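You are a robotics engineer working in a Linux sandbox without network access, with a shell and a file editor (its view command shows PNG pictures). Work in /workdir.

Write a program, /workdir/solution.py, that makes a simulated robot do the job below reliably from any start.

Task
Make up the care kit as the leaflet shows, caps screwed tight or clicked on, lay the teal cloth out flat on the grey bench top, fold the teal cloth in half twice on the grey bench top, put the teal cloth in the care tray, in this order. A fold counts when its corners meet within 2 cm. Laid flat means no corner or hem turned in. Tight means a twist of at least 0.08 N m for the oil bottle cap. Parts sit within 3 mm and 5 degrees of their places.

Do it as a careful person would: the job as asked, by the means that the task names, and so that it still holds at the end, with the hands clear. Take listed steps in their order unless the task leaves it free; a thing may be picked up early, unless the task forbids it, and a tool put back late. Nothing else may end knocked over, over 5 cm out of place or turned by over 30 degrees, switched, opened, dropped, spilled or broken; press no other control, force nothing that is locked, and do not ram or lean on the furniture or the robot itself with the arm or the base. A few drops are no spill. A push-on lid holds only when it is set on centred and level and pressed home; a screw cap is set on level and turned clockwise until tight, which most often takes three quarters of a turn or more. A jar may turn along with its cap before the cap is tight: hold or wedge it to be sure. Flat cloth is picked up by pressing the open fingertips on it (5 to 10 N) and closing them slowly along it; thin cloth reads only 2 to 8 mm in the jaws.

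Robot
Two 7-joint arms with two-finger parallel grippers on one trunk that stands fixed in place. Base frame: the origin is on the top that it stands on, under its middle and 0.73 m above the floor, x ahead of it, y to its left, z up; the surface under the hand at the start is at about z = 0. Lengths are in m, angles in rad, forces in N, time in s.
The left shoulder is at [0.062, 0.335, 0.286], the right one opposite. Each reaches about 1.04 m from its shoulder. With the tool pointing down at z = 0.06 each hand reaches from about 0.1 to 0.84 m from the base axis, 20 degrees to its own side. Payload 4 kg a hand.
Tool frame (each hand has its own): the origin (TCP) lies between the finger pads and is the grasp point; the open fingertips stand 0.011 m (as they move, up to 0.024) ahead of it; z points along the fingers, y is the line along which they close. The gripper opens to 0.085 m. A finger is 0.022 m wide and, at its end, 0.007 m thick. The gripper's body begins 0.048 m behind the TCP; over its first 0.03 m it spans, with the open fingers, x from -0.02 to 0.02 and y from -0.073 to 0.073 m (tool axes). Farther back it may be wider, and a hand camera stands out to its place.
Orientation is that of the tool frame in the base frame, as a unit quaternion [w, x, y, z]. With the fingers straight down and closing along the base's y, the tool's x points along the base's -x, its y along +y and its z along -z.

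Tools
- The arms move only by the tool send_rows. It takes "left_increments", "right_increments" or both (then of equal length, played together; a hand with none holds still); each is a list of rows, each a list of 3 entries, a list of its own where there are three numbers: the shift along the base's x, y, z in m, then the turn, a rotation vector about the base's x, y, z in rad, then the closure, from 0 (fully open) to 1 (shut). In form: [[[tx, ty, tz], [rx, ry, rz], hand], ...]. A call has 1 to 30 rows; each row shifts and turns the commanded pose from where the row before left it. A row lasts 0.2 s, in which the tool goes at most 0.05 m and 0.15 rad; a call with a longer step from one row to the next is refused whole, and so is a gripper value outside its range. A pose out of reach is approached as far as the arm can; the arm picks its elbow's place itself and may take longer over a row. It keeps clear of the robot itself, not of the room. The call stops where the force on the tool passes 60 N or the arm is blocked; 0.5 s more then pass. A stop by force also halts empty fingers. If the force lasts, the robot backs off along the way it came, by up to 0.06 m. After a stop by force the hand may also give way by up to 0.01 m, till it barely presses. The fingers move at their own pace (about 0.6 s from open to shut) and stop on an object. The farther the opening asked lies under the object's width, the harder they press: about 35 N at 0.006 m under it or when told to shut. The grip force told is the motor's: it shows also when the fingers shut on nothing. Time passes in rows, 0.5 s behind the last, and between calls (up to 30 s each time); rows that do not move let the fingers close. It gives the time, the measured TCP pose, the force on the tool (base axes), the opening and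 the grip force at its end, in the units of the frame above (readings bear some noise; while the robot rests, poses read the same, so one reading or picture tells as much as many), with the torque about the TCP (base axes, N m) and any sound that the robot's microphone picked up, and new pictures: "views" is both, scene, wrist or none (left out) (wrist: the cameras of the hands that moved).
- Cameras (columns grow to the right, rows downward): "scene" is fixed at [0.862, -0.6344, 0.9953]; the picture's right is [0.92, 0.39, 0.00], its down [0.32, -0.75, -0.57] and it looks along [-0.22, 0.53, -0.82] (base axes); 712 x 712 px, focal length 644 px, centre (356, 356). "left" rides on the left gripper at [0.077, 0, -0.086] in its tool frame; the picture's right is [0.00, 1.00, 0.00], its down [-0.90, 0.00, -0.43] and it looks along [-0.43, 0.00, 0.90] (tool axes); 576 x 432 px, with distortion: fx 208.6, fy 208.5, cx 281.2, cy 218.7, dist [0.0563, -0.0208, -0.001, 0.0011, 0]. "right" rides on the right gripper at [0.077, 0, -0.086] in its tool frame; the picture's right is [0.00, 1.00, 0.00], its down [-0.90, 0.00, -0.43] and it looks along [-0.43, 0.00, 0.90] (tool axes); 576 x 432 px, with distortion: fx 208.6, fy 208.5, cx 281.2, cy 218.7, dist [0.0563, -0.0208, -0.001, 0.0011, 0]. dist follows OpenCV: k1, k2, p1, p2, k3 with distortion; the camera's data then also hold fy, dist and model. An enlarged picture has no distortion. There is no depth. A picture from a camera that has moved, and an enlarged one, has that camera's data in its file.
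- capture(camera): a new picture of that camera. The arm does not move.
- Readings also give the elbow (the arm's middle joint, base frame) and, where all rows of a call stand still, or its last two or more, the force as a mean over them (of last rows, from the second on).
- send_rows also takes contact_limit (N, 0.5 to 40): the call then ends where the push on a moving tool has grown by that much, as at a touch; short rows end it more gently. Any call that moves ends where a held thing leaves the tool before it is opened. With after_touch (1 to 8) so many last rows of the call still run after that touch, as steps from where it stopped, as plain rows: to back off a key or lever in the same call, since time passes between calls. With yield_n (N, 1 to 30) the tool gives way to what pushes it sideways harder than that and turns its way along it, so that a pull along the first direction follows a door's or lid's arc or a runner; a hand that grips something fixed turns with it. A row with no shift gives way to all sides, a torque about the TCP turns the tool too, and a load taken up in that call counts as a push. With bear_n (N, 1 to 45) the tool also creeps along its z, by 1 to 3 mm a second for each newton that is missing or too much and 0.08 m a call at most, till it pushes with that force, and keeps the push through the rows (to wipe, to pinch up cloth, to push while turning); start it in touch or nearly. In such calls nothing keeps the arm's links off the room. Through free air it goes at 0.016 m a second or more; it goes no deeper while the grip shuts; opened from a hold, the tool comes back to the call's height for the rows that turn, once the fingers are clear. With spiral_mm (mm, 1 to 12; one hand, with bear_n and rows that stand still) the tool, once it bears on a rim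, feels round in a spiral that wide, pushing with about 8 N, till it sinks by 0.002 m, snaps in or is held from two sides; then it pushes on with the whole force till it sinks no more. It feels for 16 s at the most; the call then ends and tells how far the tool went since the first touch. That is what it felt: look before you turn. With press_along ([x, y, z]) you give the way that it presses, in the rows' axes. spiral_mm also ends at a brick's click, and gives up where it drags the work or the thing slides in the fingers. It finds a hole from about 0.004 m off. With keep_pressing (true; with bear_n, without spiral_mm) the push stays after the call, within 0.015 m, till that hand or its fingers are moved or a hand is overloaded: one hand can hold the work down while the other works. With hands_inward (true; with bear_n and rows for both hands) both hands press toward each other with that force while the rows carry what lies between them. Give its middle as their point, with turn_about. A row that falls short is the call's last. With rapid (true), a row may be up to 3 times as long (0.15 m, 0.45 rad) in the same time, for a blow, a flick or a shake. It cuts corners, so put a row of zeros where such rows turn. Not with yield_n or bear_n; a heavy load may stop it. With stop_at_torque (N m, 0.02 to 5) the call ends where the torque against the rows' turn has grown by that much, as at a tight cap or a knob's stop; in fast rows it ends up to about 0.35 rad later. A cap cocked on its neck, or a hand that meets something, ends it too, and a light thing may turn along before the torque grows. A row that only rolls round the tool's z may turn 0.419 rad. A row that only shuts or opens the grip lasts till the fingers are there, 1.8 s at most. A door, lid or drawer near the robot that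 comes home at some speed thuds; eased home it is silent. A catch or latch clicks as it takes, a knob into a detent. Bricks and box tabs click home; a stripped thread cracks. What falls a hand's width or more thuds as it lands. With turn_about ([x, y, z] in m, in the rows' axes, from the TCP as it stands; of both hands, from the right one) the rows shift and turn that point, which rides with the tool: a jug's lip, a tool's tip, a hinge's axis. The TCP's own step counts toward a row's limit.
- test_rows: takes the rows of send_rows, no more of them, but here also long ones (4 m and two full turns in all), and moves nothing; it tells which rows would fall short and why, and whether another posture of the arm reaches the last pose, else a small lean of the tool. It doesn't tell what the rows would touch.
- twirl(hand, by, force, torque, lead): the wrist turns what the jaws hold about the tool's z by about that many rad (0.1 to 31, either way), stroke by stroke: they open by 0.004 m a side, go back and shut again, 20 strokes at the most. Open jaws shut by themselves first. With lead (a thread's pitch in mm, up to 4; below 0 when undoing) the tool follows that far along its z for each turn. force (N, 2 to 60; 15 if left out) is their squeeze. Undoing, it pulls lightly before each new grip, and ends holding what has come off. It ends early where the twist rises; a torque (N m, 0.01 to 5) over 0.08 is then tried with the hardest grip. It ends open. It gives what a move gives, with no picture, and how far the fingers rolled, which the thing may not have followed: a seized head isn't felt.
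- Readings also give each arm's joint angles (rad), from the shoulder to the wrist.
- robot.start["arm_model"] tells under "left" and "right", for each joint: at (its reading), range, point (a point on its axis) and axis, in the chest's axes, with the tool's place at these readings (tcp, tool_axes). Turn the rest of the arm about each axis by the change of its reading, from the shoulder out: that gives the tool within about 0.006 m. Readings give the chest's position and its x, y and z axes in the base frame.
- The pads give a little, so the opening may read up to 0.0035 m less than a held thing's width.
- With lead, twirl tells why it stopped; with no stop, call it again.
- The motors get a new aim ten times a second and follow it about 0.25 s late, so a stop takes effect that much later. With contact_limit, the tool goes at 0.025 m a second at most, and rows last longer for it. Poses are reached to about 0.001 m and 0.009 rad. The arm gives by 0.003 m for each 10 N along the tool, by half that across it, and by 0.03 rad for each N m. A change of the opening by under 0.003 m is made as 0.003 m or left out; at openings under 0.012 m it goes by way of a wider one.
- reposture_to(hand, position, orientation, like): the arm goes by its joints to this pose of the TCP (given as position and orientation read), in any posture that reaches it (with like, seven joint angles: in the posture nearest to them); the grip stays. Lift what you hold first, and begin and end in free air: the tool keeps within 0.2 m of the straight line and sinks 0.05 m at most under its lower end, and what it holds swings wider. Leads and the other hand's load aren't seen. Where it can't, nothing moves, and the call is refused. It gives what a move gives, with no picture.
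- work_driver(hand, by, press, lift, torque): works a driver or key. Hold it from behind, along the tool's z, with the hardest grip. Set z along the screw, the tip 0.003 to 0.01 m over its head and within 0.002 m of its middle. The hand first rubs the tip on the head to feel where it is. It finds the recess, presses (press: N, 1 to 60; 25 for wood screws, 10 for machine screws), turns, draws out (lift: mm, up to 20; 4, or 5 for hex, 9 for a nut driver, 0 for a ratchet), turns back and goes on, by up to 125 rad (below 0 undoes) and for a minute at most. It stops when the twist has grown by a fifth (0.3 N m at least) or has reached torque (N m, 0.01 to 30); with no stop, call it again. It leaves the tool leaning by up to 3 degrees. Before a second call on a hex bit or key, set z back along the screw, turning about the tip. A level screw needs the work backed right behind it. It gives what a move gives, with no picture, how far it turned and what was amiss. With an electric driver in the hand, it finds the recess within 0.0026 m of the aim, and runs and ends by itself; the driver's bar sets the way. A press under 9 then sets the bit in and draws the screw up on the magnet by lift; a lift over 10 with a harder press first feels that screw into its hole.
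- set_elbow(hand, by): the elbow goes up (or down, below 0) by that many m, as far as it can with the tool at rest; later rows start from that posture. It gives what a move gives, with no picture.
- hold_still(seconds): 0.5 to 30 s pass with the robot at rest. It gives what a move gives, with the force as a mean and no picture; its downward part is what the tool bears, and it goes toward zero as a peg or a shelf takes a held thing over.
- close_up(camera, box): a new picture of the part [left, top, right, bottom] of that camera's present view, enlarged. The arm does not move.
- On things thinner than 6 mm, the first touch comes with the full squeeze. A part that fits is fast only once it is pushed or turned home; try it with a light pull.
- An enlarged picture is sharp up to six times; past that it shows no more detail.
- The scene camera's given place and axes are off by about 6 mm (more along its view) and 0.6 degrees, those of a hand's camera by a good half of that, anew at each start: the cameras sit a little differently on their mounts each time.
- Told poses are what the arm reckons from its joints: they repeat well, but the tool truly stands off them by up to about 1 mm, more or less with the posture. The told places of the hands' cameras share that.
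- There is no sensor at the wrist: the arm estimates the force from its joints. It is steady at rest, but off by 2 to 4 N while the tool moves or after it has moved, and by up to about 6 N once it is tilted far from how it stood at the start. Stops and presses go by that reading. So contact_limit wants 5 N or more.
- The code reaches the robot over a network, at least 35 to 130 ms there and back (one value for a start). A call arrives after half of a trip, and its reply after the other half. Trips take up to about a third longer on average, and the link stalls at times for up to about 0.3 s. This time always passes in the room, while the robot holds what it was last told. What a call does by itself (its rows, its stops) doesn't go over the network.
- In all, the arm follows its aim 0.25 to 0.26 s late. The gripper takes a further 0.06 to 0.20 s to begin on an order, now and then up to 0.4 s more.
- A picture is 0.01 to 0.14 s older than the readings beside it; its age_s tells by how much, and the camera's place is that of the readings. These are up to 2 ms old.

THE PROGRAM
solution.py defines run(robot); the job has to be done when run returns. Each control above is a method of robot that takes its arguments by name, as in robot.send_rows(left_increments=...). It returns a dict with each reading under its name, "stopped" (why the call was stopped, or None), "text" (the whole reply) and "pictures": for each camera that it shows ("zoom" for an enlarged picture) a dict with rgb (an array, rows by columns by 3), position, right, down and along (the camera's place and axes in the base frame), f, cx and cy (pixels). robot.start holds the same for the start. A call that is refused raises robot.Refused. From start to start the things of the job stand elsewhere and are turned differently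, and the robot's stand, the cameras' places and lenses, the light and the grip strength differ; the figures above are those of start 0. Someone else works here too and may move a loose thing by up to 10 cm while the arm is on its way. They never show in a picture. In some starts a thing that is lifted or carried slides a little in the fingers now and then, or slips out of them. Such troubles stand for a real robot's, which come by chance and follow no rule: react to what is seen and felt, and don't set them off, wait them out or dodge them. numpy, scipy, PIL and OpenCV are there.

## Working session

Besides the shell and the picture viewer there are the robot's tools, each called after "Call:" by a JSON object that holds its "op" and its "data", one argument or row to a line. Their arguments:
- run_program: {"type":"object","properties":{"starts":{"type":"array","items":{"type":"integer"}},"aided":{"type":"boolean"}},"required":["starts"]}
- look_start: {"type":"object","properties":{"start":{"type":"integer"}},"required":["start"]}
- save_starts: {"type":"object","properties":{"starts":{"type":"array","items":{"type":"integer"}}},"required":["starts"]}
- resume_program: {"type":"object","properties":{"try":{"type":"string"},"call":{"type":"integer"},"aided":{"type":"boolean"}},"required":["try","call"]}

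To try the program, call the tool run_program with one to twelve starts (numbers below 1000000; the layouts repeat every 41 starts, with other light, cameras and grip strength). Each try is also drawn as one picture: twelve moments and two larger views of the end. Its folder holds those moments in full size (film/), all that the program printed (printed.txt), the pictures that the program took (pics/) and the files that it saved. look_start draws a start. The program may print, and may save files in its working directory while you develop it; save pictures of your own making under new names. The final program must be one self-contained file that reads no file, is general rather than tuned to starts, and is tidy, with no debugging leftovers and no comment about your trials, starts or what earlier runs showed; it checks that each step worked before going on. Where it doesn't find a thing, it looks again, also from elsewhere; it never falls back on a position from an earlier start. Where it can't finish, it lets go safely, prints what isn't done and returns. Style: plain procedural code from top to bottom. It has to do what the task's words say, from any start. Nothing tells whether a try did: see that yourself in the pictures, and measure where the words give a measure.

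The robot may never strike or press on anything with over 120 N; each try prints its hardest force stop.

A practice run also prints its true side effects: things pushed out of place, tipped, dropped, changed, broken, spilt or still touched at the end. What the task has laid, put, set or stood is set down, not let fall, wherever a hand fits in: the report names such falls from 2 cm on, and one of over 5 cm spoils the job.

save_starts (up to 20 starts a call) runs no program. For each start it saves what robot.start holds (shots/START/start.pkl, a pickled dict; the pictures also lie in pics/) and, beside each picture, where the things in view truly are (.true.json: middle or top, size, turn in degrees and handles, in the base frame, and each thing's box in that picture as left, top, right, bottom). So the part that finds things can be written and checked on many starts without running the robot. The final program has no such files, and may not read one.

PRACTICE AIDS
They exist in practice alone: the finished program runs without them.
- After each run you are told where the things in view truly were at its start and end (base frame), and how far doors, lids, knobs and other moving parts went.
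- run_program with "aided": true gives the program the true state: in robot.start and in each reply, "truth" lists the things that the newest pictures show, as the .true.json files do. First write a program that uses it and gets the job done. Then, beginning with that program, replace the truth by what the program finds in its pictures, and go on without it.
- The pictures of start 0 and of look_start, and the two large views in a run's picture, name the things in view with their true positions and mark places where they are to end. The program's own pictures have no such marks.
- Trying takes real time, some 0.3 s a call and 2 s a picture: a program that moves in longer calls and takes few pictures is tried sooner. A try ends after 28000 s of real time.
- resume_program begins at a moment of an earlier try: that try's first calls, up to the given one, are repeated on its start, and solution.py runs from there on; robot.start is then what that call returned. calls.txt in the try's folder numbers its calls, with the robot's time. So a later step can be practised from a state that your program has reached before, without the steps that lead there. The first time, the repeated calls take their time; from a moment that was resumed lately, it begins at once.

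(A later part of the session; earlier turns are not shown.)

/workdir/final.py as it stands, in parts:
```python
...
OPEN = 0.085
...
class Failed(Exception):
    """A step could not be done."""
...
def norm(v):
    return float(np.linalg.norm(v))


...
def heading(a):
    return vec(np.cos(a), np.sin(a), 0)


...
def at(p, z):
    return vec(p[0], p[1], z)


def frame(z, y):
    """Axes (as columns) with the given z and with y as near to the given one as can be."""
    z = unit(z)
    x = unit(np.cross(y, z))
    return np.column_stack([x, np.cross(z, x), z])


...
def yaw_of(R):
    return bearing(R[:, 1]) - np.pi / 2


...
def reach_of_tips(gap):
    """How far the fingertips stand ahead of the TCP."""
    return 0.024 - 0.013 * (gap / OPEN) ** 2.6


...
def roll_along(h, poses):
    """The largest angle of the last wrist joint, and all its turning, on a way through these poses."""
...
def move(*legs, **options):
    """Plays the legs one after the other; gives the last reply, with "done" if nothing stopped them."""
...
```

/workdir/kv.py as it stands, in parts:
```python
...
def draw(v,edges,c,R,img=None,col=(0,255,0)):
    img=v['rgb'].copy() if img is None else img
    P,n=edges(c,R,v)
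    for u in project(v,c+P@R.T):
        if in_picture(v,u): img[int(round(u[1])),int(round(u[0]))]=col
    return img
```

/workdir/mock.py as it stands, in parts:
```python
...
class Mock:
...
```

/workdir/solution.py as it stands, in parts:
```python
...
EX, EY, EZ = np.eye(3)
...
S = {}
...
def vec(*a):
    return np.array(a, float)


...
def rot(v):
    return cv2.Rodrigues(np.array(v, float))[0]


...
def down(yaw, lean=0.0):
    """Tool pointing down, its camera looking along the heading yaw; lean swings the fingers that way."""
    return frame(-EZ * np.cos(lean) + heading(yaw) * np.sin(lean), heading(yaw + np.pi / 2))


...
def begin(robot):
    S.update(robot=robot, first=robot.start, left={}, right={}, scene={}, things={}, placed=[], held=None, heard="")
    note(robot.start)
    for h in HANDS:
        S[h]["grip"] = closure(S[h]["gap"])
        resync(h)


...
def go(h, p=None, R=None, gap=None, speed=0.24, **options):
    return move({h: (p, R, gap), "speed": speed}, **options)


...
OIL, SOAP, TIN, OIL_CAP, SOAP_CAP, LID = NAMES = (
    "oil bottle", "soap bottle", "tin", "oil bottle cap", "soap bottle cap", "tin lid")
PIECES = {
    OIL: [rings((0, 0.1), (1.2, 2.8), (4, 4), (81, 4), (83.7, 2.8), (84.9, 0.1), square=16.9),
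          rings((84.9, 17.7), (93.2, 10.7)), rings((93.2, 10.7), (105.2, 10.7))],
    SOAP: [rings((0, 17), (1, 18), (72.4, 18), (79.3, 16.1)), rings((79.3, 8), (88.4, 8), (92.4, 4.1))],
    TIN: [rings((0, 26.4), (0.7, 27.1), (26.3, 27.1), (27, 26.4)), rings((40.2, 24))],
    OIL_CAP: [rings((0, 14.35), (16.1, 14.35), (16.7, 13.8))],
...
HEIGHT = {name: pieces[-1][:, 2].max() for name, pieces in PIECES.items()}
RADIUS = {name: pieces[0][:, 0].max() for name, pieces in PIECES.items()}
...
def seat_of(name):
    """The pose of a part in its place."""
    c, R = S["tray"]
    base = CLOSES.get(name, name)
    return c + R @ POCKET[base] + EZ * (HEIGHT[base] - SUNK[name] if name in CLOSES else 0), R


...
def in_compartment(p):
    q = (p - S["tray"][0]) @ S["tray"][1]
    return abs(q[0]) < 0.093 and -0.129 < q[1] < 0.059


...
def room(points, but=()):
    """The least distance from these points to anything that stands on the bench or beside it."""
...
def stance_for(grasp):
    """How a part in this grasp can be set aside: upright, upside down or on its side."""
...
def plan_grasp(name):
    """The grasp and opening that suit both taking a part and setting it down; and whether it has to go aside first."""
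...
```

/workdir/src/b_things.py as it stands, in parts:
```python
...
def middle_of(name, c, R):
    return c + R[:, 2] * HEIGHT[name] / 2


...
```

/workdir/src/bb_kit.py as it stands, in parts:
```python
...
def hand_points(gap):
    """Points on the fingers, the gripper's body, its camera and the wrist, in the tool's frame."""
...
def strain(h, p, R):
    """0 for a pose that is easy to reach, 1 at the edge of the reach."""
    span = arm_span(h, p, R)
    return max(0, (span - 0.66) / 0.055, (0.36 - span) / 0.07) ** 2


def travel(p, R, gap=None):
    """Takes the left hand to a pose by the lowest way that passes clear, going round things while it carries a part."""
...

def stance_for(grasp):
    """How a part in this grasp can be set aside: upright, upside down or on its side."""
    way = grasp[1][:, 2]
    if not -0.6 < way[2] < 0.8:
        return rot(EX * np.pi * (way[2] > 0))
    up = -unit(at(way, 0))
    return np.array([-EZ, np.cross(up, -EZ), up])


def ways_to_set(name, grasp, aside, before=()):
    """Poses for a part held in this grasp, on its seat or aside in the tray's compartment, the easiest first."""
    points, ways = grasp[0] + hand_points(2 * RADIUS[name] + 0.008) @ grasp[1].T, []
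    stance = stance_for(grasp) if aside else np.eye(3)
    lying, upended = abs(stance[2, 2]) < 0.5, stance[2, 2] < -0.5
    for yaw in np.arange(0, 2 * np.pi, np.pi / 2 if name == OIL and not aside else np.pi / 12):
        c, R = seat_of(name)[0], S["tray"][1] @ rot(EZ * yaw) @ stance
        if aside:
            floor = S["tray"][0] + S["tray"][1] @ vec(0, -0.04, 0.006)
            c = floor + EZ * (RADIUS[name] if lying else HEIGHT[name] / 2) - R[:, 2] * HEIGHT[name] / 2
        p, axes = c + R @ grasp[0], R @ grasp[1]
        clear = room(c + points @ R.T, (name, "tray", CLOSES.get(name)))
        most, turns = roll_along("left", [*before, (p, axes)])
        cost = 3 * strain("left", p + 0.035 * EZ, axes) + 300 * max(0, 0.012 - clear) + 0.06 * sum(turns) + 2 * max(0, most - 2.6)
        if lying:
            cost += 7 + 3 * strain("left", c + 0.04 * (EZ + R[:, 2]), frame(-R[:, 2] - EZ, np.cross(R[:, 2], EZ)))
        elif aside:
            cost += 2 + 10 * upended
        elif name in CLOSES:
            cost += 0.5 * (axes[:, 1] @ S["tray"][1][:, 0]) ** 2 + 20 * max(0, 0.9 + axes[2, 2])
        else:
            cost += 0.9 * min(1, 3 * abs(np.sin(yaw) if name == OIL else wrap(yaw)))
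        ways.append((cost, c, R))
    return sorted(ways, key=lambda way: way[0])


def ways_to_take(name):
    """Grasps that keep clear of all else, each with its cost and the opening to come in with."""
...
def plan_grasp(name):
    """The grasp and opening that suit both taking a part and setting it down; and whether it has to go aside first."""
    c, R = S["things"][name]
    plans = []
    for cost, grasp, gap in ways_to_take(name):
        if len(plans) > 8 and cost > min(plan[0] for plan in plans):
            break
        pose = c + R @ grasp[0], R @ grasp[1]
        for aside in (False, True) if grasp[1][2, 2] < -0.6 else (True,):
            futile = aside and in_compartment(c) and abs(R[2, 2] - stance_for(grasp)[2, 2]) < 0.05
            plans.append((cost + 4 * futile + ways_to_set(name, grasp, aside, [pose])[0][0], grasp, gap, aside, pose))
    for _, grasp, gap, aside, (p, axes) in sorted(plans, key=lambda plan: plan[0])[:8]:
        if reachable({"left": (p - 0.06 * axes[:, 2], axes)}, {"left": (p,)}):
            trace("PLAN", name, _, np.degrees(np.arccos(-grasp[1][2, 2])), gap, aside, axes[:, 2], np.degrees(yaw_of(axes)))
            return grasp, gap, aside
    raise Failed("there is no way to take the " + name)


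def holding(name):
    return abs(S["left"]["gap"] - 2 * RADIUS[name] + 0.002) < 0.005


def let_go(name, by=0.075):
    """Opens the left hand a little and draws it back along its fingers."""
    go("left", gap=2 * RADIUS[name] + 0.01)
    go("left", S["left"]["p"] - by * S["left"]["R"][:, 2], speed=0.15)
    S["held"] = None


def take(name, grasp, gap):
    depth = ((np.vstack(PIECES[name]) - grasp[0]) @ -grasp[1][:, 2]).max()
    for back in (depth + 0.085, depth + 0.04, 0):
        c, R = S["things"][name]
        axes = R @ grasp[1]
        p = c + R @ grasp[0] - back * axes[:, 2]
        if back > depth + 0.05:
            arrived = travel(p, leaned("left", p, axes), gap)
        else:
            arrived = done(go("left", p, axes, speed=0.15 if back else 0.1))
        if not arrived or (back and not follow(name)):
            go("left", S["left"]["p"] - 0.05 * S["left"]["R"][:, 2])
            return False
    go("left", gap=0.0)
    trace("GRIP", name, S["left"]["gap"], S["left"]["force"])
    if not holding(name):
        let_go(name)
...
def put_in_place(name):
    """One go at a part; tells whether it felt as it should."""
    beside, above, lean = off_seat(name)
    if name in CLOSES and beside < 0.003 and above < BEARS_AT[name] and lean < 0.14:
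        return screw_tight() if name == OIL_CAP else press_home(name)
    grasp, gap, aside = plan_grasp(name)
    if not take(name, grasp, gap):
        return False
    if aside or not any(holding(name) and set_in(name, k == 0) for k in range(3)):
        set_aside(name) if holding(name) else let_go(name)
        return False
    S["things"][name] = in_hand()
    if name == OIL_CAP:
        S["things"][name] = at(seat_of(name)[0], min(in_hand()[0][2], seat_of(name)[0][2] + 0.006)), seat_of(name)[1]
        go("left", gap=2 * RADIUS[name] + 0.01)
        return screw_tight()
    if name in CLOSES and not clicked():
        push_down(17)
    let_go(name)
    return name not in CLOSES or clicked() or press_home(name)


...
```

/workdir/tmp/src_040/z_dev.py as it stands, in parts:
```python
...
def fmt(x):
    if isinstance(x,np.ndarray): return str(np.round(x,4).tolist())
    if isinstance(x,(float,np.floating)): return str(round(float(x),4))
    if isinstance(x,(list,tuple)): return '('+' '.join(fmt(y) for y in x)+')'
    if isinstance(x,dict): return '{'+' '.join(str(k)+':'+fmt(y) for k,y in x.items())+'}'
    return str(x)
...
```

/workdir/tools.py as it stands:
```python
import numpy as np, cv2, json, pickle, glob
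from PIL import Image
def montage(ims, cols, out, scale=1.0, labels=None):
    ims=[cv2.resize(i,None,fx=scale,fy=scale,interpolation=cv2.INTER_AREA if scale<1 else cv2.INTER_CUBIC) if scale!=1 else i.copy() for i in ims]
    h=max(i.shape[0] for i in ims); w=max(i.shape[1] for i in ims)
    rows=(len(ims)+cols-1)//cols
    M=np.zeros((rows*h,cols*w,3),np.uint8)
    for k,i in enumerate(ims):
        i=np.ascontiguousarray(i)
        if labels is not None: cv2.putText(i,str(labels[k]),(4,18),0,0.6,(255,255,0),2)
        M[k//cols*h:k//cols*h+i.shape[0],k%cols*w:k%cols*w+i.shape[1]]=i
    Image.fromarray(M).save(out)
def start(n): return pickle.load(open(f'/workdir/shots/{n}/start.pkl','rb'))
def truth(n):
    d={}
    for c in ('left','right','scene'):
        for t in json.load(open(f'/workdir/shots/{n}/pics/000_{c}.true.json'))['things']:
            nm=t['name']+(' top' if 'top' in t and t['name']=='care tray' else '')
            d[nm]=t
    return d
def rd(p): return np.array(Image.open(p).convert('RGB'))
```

```bash
cd /workdir && cat > stress.py <<'E'
import sys,os,time,numpy as np
from mock import *
os.chdir('/workdir/tmp/mock')
exec(open('/workdir/solution.py').read())
trace=lambda *a:None
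begin(Mock(28,[])); S['left']['q'][6]=0; go('left',vec(.53,.42,.31),down(-np.pi))
S['tray']=vec(.5503,.3175,0),rot(EZ*1.534); S['board']=vec(.56,.537,.008),rot(EZ*1.5)
S['board']=vec(.56,.537,0),rot(EZ*1.5)
rng=np.random.default_rng(int(sys.argv[1])); bad=0
def case(name,mid,R):
    S['placed']=[TIN,OIL,SOAP]; S['things']={b:seat_of(b) for b in S['placed']}
    S['things'][name]=(mid-R[:,2]*HEIGHT[name]/2,R); t=time.time()
    try:
        g,gap,aside=plan_grasp(name); r='lean %.0f aside %s stance %.0f tilt %.0f'%(np.degrees(np.arccos(-g[1][2,2])),aside,stance_for(g)[2,2],np.degrees(np.arccos(-(R@g[1])[2,2])))
    except Failed as e: r='NO WAY'
    print(name,np.round(mid,3),np.round(R[:,2],2),r,'%.1fs'%(time.time()-t),flush=True)
if sys.argv[1]=='0':
  for x in (.377,.3794,.382,.39,.40):
    case(OIL_CAP,vec(x,.528,.0084),rot(EX*np.pi))
    case(OIL_CAP,vec(x,.528,.0084),np.eye(3))
  case(OIL_CAP,vec(.585,.317,.0144),rot(EX*np.pi)); case(LID,vec(.585,.317,.0127),rot(EX*np.pi)); case(LID,vec(.394,.528,.0067),rot(EX*np.pi)); case(LID,vec(.394,.528,.0067),np.eye(3))
for _ in range(45):
    name=[OIL_CAP,SOAP_CAP,LID][rng.integers(3)]; k=rng.integers(3 if name!=LID else 2)
    R=rot(EZ*rng.uniform(0,6.28))@rot(EX*(0,np.pi,np.pi/2)[k]); h=RADIUS[name] if k==2 else HEIGHT[name]/2
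    S['things']={b:seat_of(b) for b in (TIN,OIL,SOAP)}
    while True:
        mid=vec(rng.uniform(.36,.68),rng.uniform(.15,.7),0); mid[2]=h+(.006 if in_compartment(mid) else 0)
        c=mid-R[:,2]*HEIGHT[name]/2; pts=c+np.vstack(PIECES[name])@R.T+.002*EZ
        if -0.002<room(pts,['bench'])<0.0021 and room(pts+0.004*EZ,['bench'])<0.003: break
    case(name,mid,R)
E
(python3 stress.py 1 > tmp/s1.txt 2>&1 &); python3 stress.py 0; cat tmp/s1.txt | grep -c . ; grep "NO WAY" tmp/s1.txt
```

```text
oil bottle cap [0.377 0.528 0.008] [ 0. -0. -1.] lean 168 aside True stance -1 tilt 12 2.0s
oil bottle cap [0.377 0.528 0.008] [0. 0. 1.] lean 12 aside False stance 1 tilt 12 2.5s
oil bottle cap [0.379 0.528 0.008] [ 0. -0. -1.] lean 132 aside True stance -0 tilt 48 1.9s
oil bottle cap [0.379 0.528 0.008] [0. 0. 1.] lean 12 aside False stance 1 tilt 12 2.5s
oil bottle cap [0.382 0.528 0.008] [ 0. -0. -1.] lean 132 aside True stance -0 tilt 48 2.1s
oil bottle cap [0.382 0.528 0.008] [0. 0. 1.] lean 12 aside False stance 1 tilt 12 2.6s
oil bottle cap [0.39  0.528 0.008] [ 0. -0. -1.] lean 132 aside True stance -0 tilt 48 2.8s
oil bottle cap [0.39  0.528 0.008] [0. 0. 1.] lean 12 aside False stance 1 tilt 12 2.5s
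oil bottle cap [0.4   0.528 0.008] [ 0. -0. -1.] lean 132 aside True stance -0 tilt 48 3.4s
oil bottle cap [0.4   0.528 0.008] [0. 0. 1.] lean 0 aside False stance 1 tilt 0 2.4s
oil bottle cap [0.585 0.317 0.014] [ 0. -0. -1.] lean 132 aside True stance -0 tilt 48 6.5s
tin lid [0.585 0.317 0.013] [ 0. -0. -1.] lean 180 aside True stance -1 tilt 0 4.6s
tin lid [0.394 0.528 0.007] [ 0. -0. -1.] lean 132 aside True stance -0 tilt 48 2.3s
tin lid [0.394 0.528 0.007] [0. 0. 1.] lean 0 aside False stance 1 tilt 0 2.5s
tin lid [0.52  0.384 0.013] [ 0.  0. -1.] NO WAY 2.0s
tin lid [0.445 0.446 0.007] [-0. -0. -1.] lean 132 aside True stance -0 tilt 48 3.0s
soap bottle cap [0.4   0.309 0.009] [-0. -0. -1.] lean 180 aside True stance -1 tilt 0 2.0s
tin lid [0.656 0.562 0.007] [-0.  0. -1.] lean 132 aside True stance -0 tilt 48 5.3s
soap bottle cap [0.519 0.24  0.019] [ 1.   -0.02  0.  ] NO WAY 0.4s
oil bottle cap [0.381 0.609 0.014] [0.91 0.41 0.  ] lean 48 aside True stance 1 tilt 44 0.5s
oil bottle cap [0.601 0.392 0.014] [ 0.  0. -1.] lean 132 aside True stance -0 tilt 48 2.3s
soap bottle cap [0.662 0.26  0.015] [ 0. -0. -1.] lean 180 aside True stance -1 tilt 0 2.4s
oil bottle cap [0.656 0.234 0.014] [ 0. -0. -1.] NO WAY 1.9s
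soap bottle cap [0.404 0.322 0.009] [-0.  0. -1.] lean 180 aside True stance -1 tilt 0 1.9s
oil bottle cap [0.508 0.308 0.02 ] [-0.58 -0.81  0.  ] NO WAY 0.4s
soap bottle cap [0.382 0.575 0.009] [0. 0. 1.] lean 12 aside False stance 1 tilt 12 2.6s
tin lid [0.541 0.692 0.007] [ 0.  0. -1.] lean 132 aside True stance -0 tilt 48 5.9s
oil bottle cap [0.661 0.294 0.014] [-0. -0. -1.] lean 180 aside True stance -1 tilt 0 2.4s
soap bottle cap [0.531 0.241 0.015] [0. 0. 1.] lean 24 aside False stance 1 tilt 24 2.6s
oil bottle cap [0.397 0.286 0.014] [ 0.14 -0.99  0.  ] NO WAY 0.4s
soap bottle cap [0.402 0.351 0.013] [0.3  0.95 0.  ] NO WAY 0.4s
soap bottle cap [0.635 0.491 0.009] [ 0. -0. -1.] lean 132 aside True stance -0 tilt 48 6.0s
oil bottle cap [0.402 0.219 0.008] [0. 0. 1.] lean 12 aside False stance 1 tilt 12 2.7s
oil bottle cap [0.644 0.635 0.014] [0.57 0.82 0.  ] lean 90 aside True stance -0 tilt 0 0.8s
soap bottle cap [0.646 0.623 0.009] [-0.  0. -1.] lean 132 aside True stance -0 tilt 48 5.3s
tin lid [0.651 0.313 0.013] [ 0.  0. -1.] lean 180 aside True stance -1 tilt 0 2.5s
soap bottle cap [0.484 0.598 0.009] [-0.  0. -1.] lean 132 aside True stance -0 tilt 48 6.0s
oil bottle cap [0.383 0.613 0.008] [0. 0. 1.] lean 12 aside False stance 1 tilt 12 2.5s
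tin lid [0.389 0.333 0.007] [0. 0. 1.] lean 0 aside False stance 1 tilt 0 2.8s
soap bottle cap [0.366 0.28  0.013] [-0.54  0.84  0.  ] NO WAY 0.4s
soap bottle cap [0.51  0.335 0.019] [0.81 0.59 0.  ] lean 48 aside True stance 1 tilt 42 0.6s
oil bottle cap [0.38  0.481 0.008] [-0. -0. -1.] lean 132 aside True stance -0 tilt 48 2.1s
tin lid [0.424 0.197 0.007] [0. 0. 1.] lean 12 aside False stance 1 tilt 12 2.4s
oil bottle cap [0.484 0.565 0.008] [0. 0. 1.] lean 12 aside False stance 1 tilt 12 2.4s
soap bottle cap [0.553 0.204 0.013] [-0.92  0.39  0.  ] NO WAY 0.4s
tin lid [0.413 0.447 0.007] [-0. -0. -1.] lean 168 aside True stance -1 tilt 12 2.4s
oil bottle cap [0.652 0.234 0.014] [ 0. -0. -1.] NO WAY 1.9s
oil bottle cap [0.38  0.45  0.008] [0. 0. 1.] lean 24 aside False stance 1 tilt 24 2.7s
tin lid [0.635 0.248 0.013] [0. 0. 1.] lean 12 aside False stance 1 tilt 12 2.6s
tin lid [0.388 0.318 0.007] [0. 0. 1.] lean 0 aside False stance 1 tilt 0 2.5s
oil bottle cap [0.507 0.321 0.014] [ 0.  0. -1.] lean 180 aside True stance -1 tilt 0 2.1s
oil bottle cap [0.51  0.352 0.014] [0. 0. 1.] lean 0 aside False stance 1 tilt 0 2.6s
soap bottle cap [0.484 0.553 0.009] [0. 0. 1.] lean 12 aside False stance 1 tilt 12 2.5s
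oil bottle cap [0.365 0.226 0.014] [0.61 0.79 0.  ] lean 90 aside True stance -0 tilt 30 0.4s
tin lid [0.468 0.517 0.007] [ 0.  0. -1.] lean 132 aside True stance -0 tilt 48 5.5s
soap bottle cap [0.67  0.296 0.019] [1.   0.01 0.  ] lean 90 aside True stance -0 tilt 15 0.5s
oil bottle cap [0.636 0.671 0.008] [-0. -0. -1.] lean 132 aside True stance -0 tilt 48 6.1s
tin lid [0.67  0.185 0.007] [ 0.  0. -1.] lean 132 aside True stance -0 tilt 48 3.9s
tin lid [0.612 0.189 0.007] [ 0. -0. -1.] lean 132 aside True stance -0 tilt 48 3.1s
45
oil bottle cap [0.624 0.24  0.02 ] [-0.77 -0.64  0.  ] NO WAY 0.5s
soap bottle cap [0.531 0.237 0.015] [0. 0. 1.] NO WAY 2.4s
oil bottle cap [0.633 0.233 0.02 ] [-0.3  -0.95  0.  ] NO WAY 0.4s
oil bottle cap [0.515 0.397 0.014] [0. 0. 1.] NO WAY 2.4s
oil bottle cap [0.663 0.233 0.014] [-0. -0. -1.] NO WAY 1.9s
soap bottle cap [0.526 0.24  0.019] [-0.92  0.39  0.  ] NO WAY 0.4s
```

```bash
cd /workdir && python3 - <<'E'
def sub(f,a,b):
    s=open(f).read(); assert s.count(a)==1,(f,a,s.count(a)); open(f,'w').write(s.replace(a,b))
K='src/bb_kit.py'
sub(K,'''            return grasp, gap, aside
    raise Failed("there is no way to take the " + name)
''','''            return grasp, gap, aside
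    return None


def draw_out(name):
    """Presses the shut fingertips on a part that no grasp fits round, and draws it to where there is more room."""
    c, R = S["things"][name]
    points = c + np.vstack(PIECES[name]) @ R.T
    top = at(middle_of(name, c, R), points[:, 2].max())

    def trouble(shift):
        S["things"][name] = c + shift, R
        if room(np.array([points + t * shift + 0.004 * EZ for t in (0.25, 0.5, 0.75, 1)]), [name]) < -0.002:
            return np.inf
        return min([50] + [way[0] for way in ways_to_take(name)])

    def awkwardness(axes):
        p = top - reach_of_tips(0) * axes[:, 2]
        clear = room(np.array([p + t * shift + hand_points(0) @ axes.T for t in (0, 0.5, 1)]), [name])
        return 500 * max(0, 0.004 - clear) + 3 * axes[2, 2] + 3 * strain("left", p, axes) + max(roll_along("left", [(p, axes)])[0], 2.6)

    shift = min((0.045 * heading(a) for a in np.arange(12) * np.pi / 6), key=trouble)
    S["things"][name] = c, R
    axes = min((down(yaw, lean) for yaw in np.arange(16) * np.pi / 8 for lean in (0, 0.3, -0.3)), key=awkwardness)
    p = top - reach_of_tips(0) * axes[:, 2]
    trace("DRAW", name, shift, axes[:, 2], np.degrees(yaw_of(axes)), awkwardness(axes))
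    if awkwardness(axes) < 4 and travel(p + 0.02 * EZ, axes, 0.0):
        go("left", p - 0.004 * EZ, contact_limit=5)
        move({"left": (S["left"]["p"] + shift,), "speed": 0.04}, bear_n=5, press_along=[0, 0, -1])
        go("left", S["left"]["p"] + 0.06 * EZ, speed=0.1)
''')
sub(K,'''    grasp, gap, aside = plan_grasp(name)
    if not take(name, grasp, gap):
''','''    plan = plan_grasp(name)
    if plan is None:
        draw_out(name)
        return False
    grasp, gap, aside = plan
    if not take(name, grasp, gap):
''')
sub(K,'''            futile = aside and in_compartment(c) and abs(R[2, 2] - stance_for(grasp)[2, 2]) < 0.05
            plans.append((cost + 4 * futile + ways_to_set''','''            futile = (aside and abs(R[2, 2] - stance_for(grasp)[2, 2]) < 0.05) * 0.3 / (0.015 + norm((c - aside_spot())[:2]))
            plans.append((cost + futile + ways_to_set''')
sub(K,'''            floor = S["tray"][0] + S["tray"][1] @ vec(0, -0.04, 0.006)
            c = floor + EZ''','''            c = aside_spot() + EZ''')
sub(K,'''def stance_for(grasp):''','''def aside_spot():
    return S["tray"][0] + S["tray"][1] @ vec(0, -0.04, 0.006)


def stance_for(grasp):''')
sub(K,'''    """The grasp and opening that suit both taking a part and setting it down; and whether it has to go aside first."""''',
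'''    """The grasp and opening that suit both taking a part and setting it down, and whether it has to go aside first; or None."""''')
E
./build.sh; sed -i 's/g,gap,aside=plan_grasp(name); r=/g,gap,aside=plan_grasp(name) or draw(name); r=/' stress.py
python3 - <<'E'
s=open('/workdir/stress.py').read()
s=s.replace("def case(name","""def draw(name):
    global trace
    trace=lambda k,*a: print('   ',k,*[fmt(x) for x in a]) if k=='DRAW' else None
    draw_out(name); go('left',vec(.53,.42,.31),down(-np.pi),OPEN); raise Failed()
def case(name""")
s=s[:s.index("if sys.argv[1]=='0'")]+"""
cases=[(LID,(.52,.384,.013),(0,0,-1)),(SOAP_CAP,(.519,.24,.019),(1,-.02,0)),(OIL_CAP,(.656,.234,.014),(0,0,-1)),(OIL_CAP,(.508,.308,.02),(-.58,-.81,0)),(OIL_CAP,(.397,.286,.014),(.14,-.99,0)),(SOAP_CAP,(.402,.351,.013),(.3,.95,0)),
(SOAP_CAP,(.366,.28,.013),(-.54,.84,0)),(SOAP_CAP,(.553,.204,.013),(-.92,.39,0)),(OIL_CAP,(.624,.24,.02),(-.77,-.64,0)),(SOAP_CAP,(.531,.237,.015),(0,0,1)),(OIL_CAP,(.515,.397,.014),(0,0,1)),(LID,(.585,.317,.0127),(0,0,-1))]
for n,m,z in cases[int(sys.argv[1])::2]: case(n,vec(*m),frame(vec(*z),vec(.3,.5,.1)))
"""
open('/workdir/stress2.py','w').write(s)
E
(python3 stress2.py 1 > tmp/s1.txt 2>&1 &); python3 stress2.py 0; sleep 3; cat tmp/s1.txt
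```

```text
2251 solution.py
    DRAW tin lid [0.045, 0.0, 0.0] [0.0, 0.0, -1.0] 0.0 -0.4
tin lid [0.52  0.384 0.013] [ 0.  0. -1.] NO WAY 9.5s
    DRAW oil bottle cap [0.0, 0.045, 0.0] [0.0, 0.0, -1.0] 0.0 -0.4
oil bottle cap [0.656 0.234 0.014] [ 0.  0. -1.] NO WAY 7.4s
    DRAW oil bottle cap [0.0, 0.045, 0.0] [0.0, 0.0, -1.0] 0.0 -0.3165
oil bottle cap [0.397 0.286 0.014] [ 0.14 -0.99  0.  ] NO WAY 2.3s
    DRAW soap bottle cap [0.0225, 0.039, 0.0] [-0.0, 0.0, -1.0] -202.5 0.641
soap bottle cap [0.366 0.28  0.013] [-0.54  0.84  0.  ] NO WAY 2.1s
    DRAW oil bottle cap [0.0, 0.045, 0.0] [0.0, 0.0, -1.0] 0.0 -0.4
oil bottle cap [0.624 0.24  0.02 ] [-0.77 -0.64  0.  ] NO WAY 2.9s
    DRAW oil bottle cap [-0.0, -0.045, 0.0] [0.0, 0.0, -1.0] 0.0 -0.4
oil bottle cap [0.515 0.397 0.014] [0. 0. 1.] NO WAY 10.8s
    DRAW soap bottle cap [0.0225, 0.039, 0.0] [0.0, 0.0, -1.0] 0.0 -0.4
soap bottle cap [0.519 0.24  0.019] [ 1.   -0.02  0.  ] NO WAY 2.2s
<string>:958: RuntimeWarning: invalid value encountered in arccos
    DRAW oil bottle cap [0.045, 0.0, 0.0] [0.0, 0.0, -1.0] 0.0 -0.4
oil bottle cap [0.508 0.308 0.02 ] [-0.58 -0.81  0.  ] NO WAY 3.7s
    DRAW soap bottle cap [0.0, 0.045, 0.0] [-0.0, 0.0, -1.0] -247.5 -0.2607
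soap bottle cap [0.402 0.351 0.013] [0.3  0.95 0.  ] NO WAY 2.8s
    DRAW soap bottle cap [-0.0225, -0.039, 0.0] [0.0, 0.0, -1.0] 0.0 -0.4
soap bottle cap [0.553 0.204 0.013] [-0.92  0.39  0.  ] NO WAY 2.9s
soap bottle cap [0.531 0.237 0.015] [0. 0. 1.] lean 24 aside False stance 1 tilt 24 2.5s
tin lid [0.585 0.317 0.013] [ 0.  0. -1.] lean 180 aside True stance -1 tilt 0 4.0s
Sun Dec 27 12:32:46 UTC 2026
```

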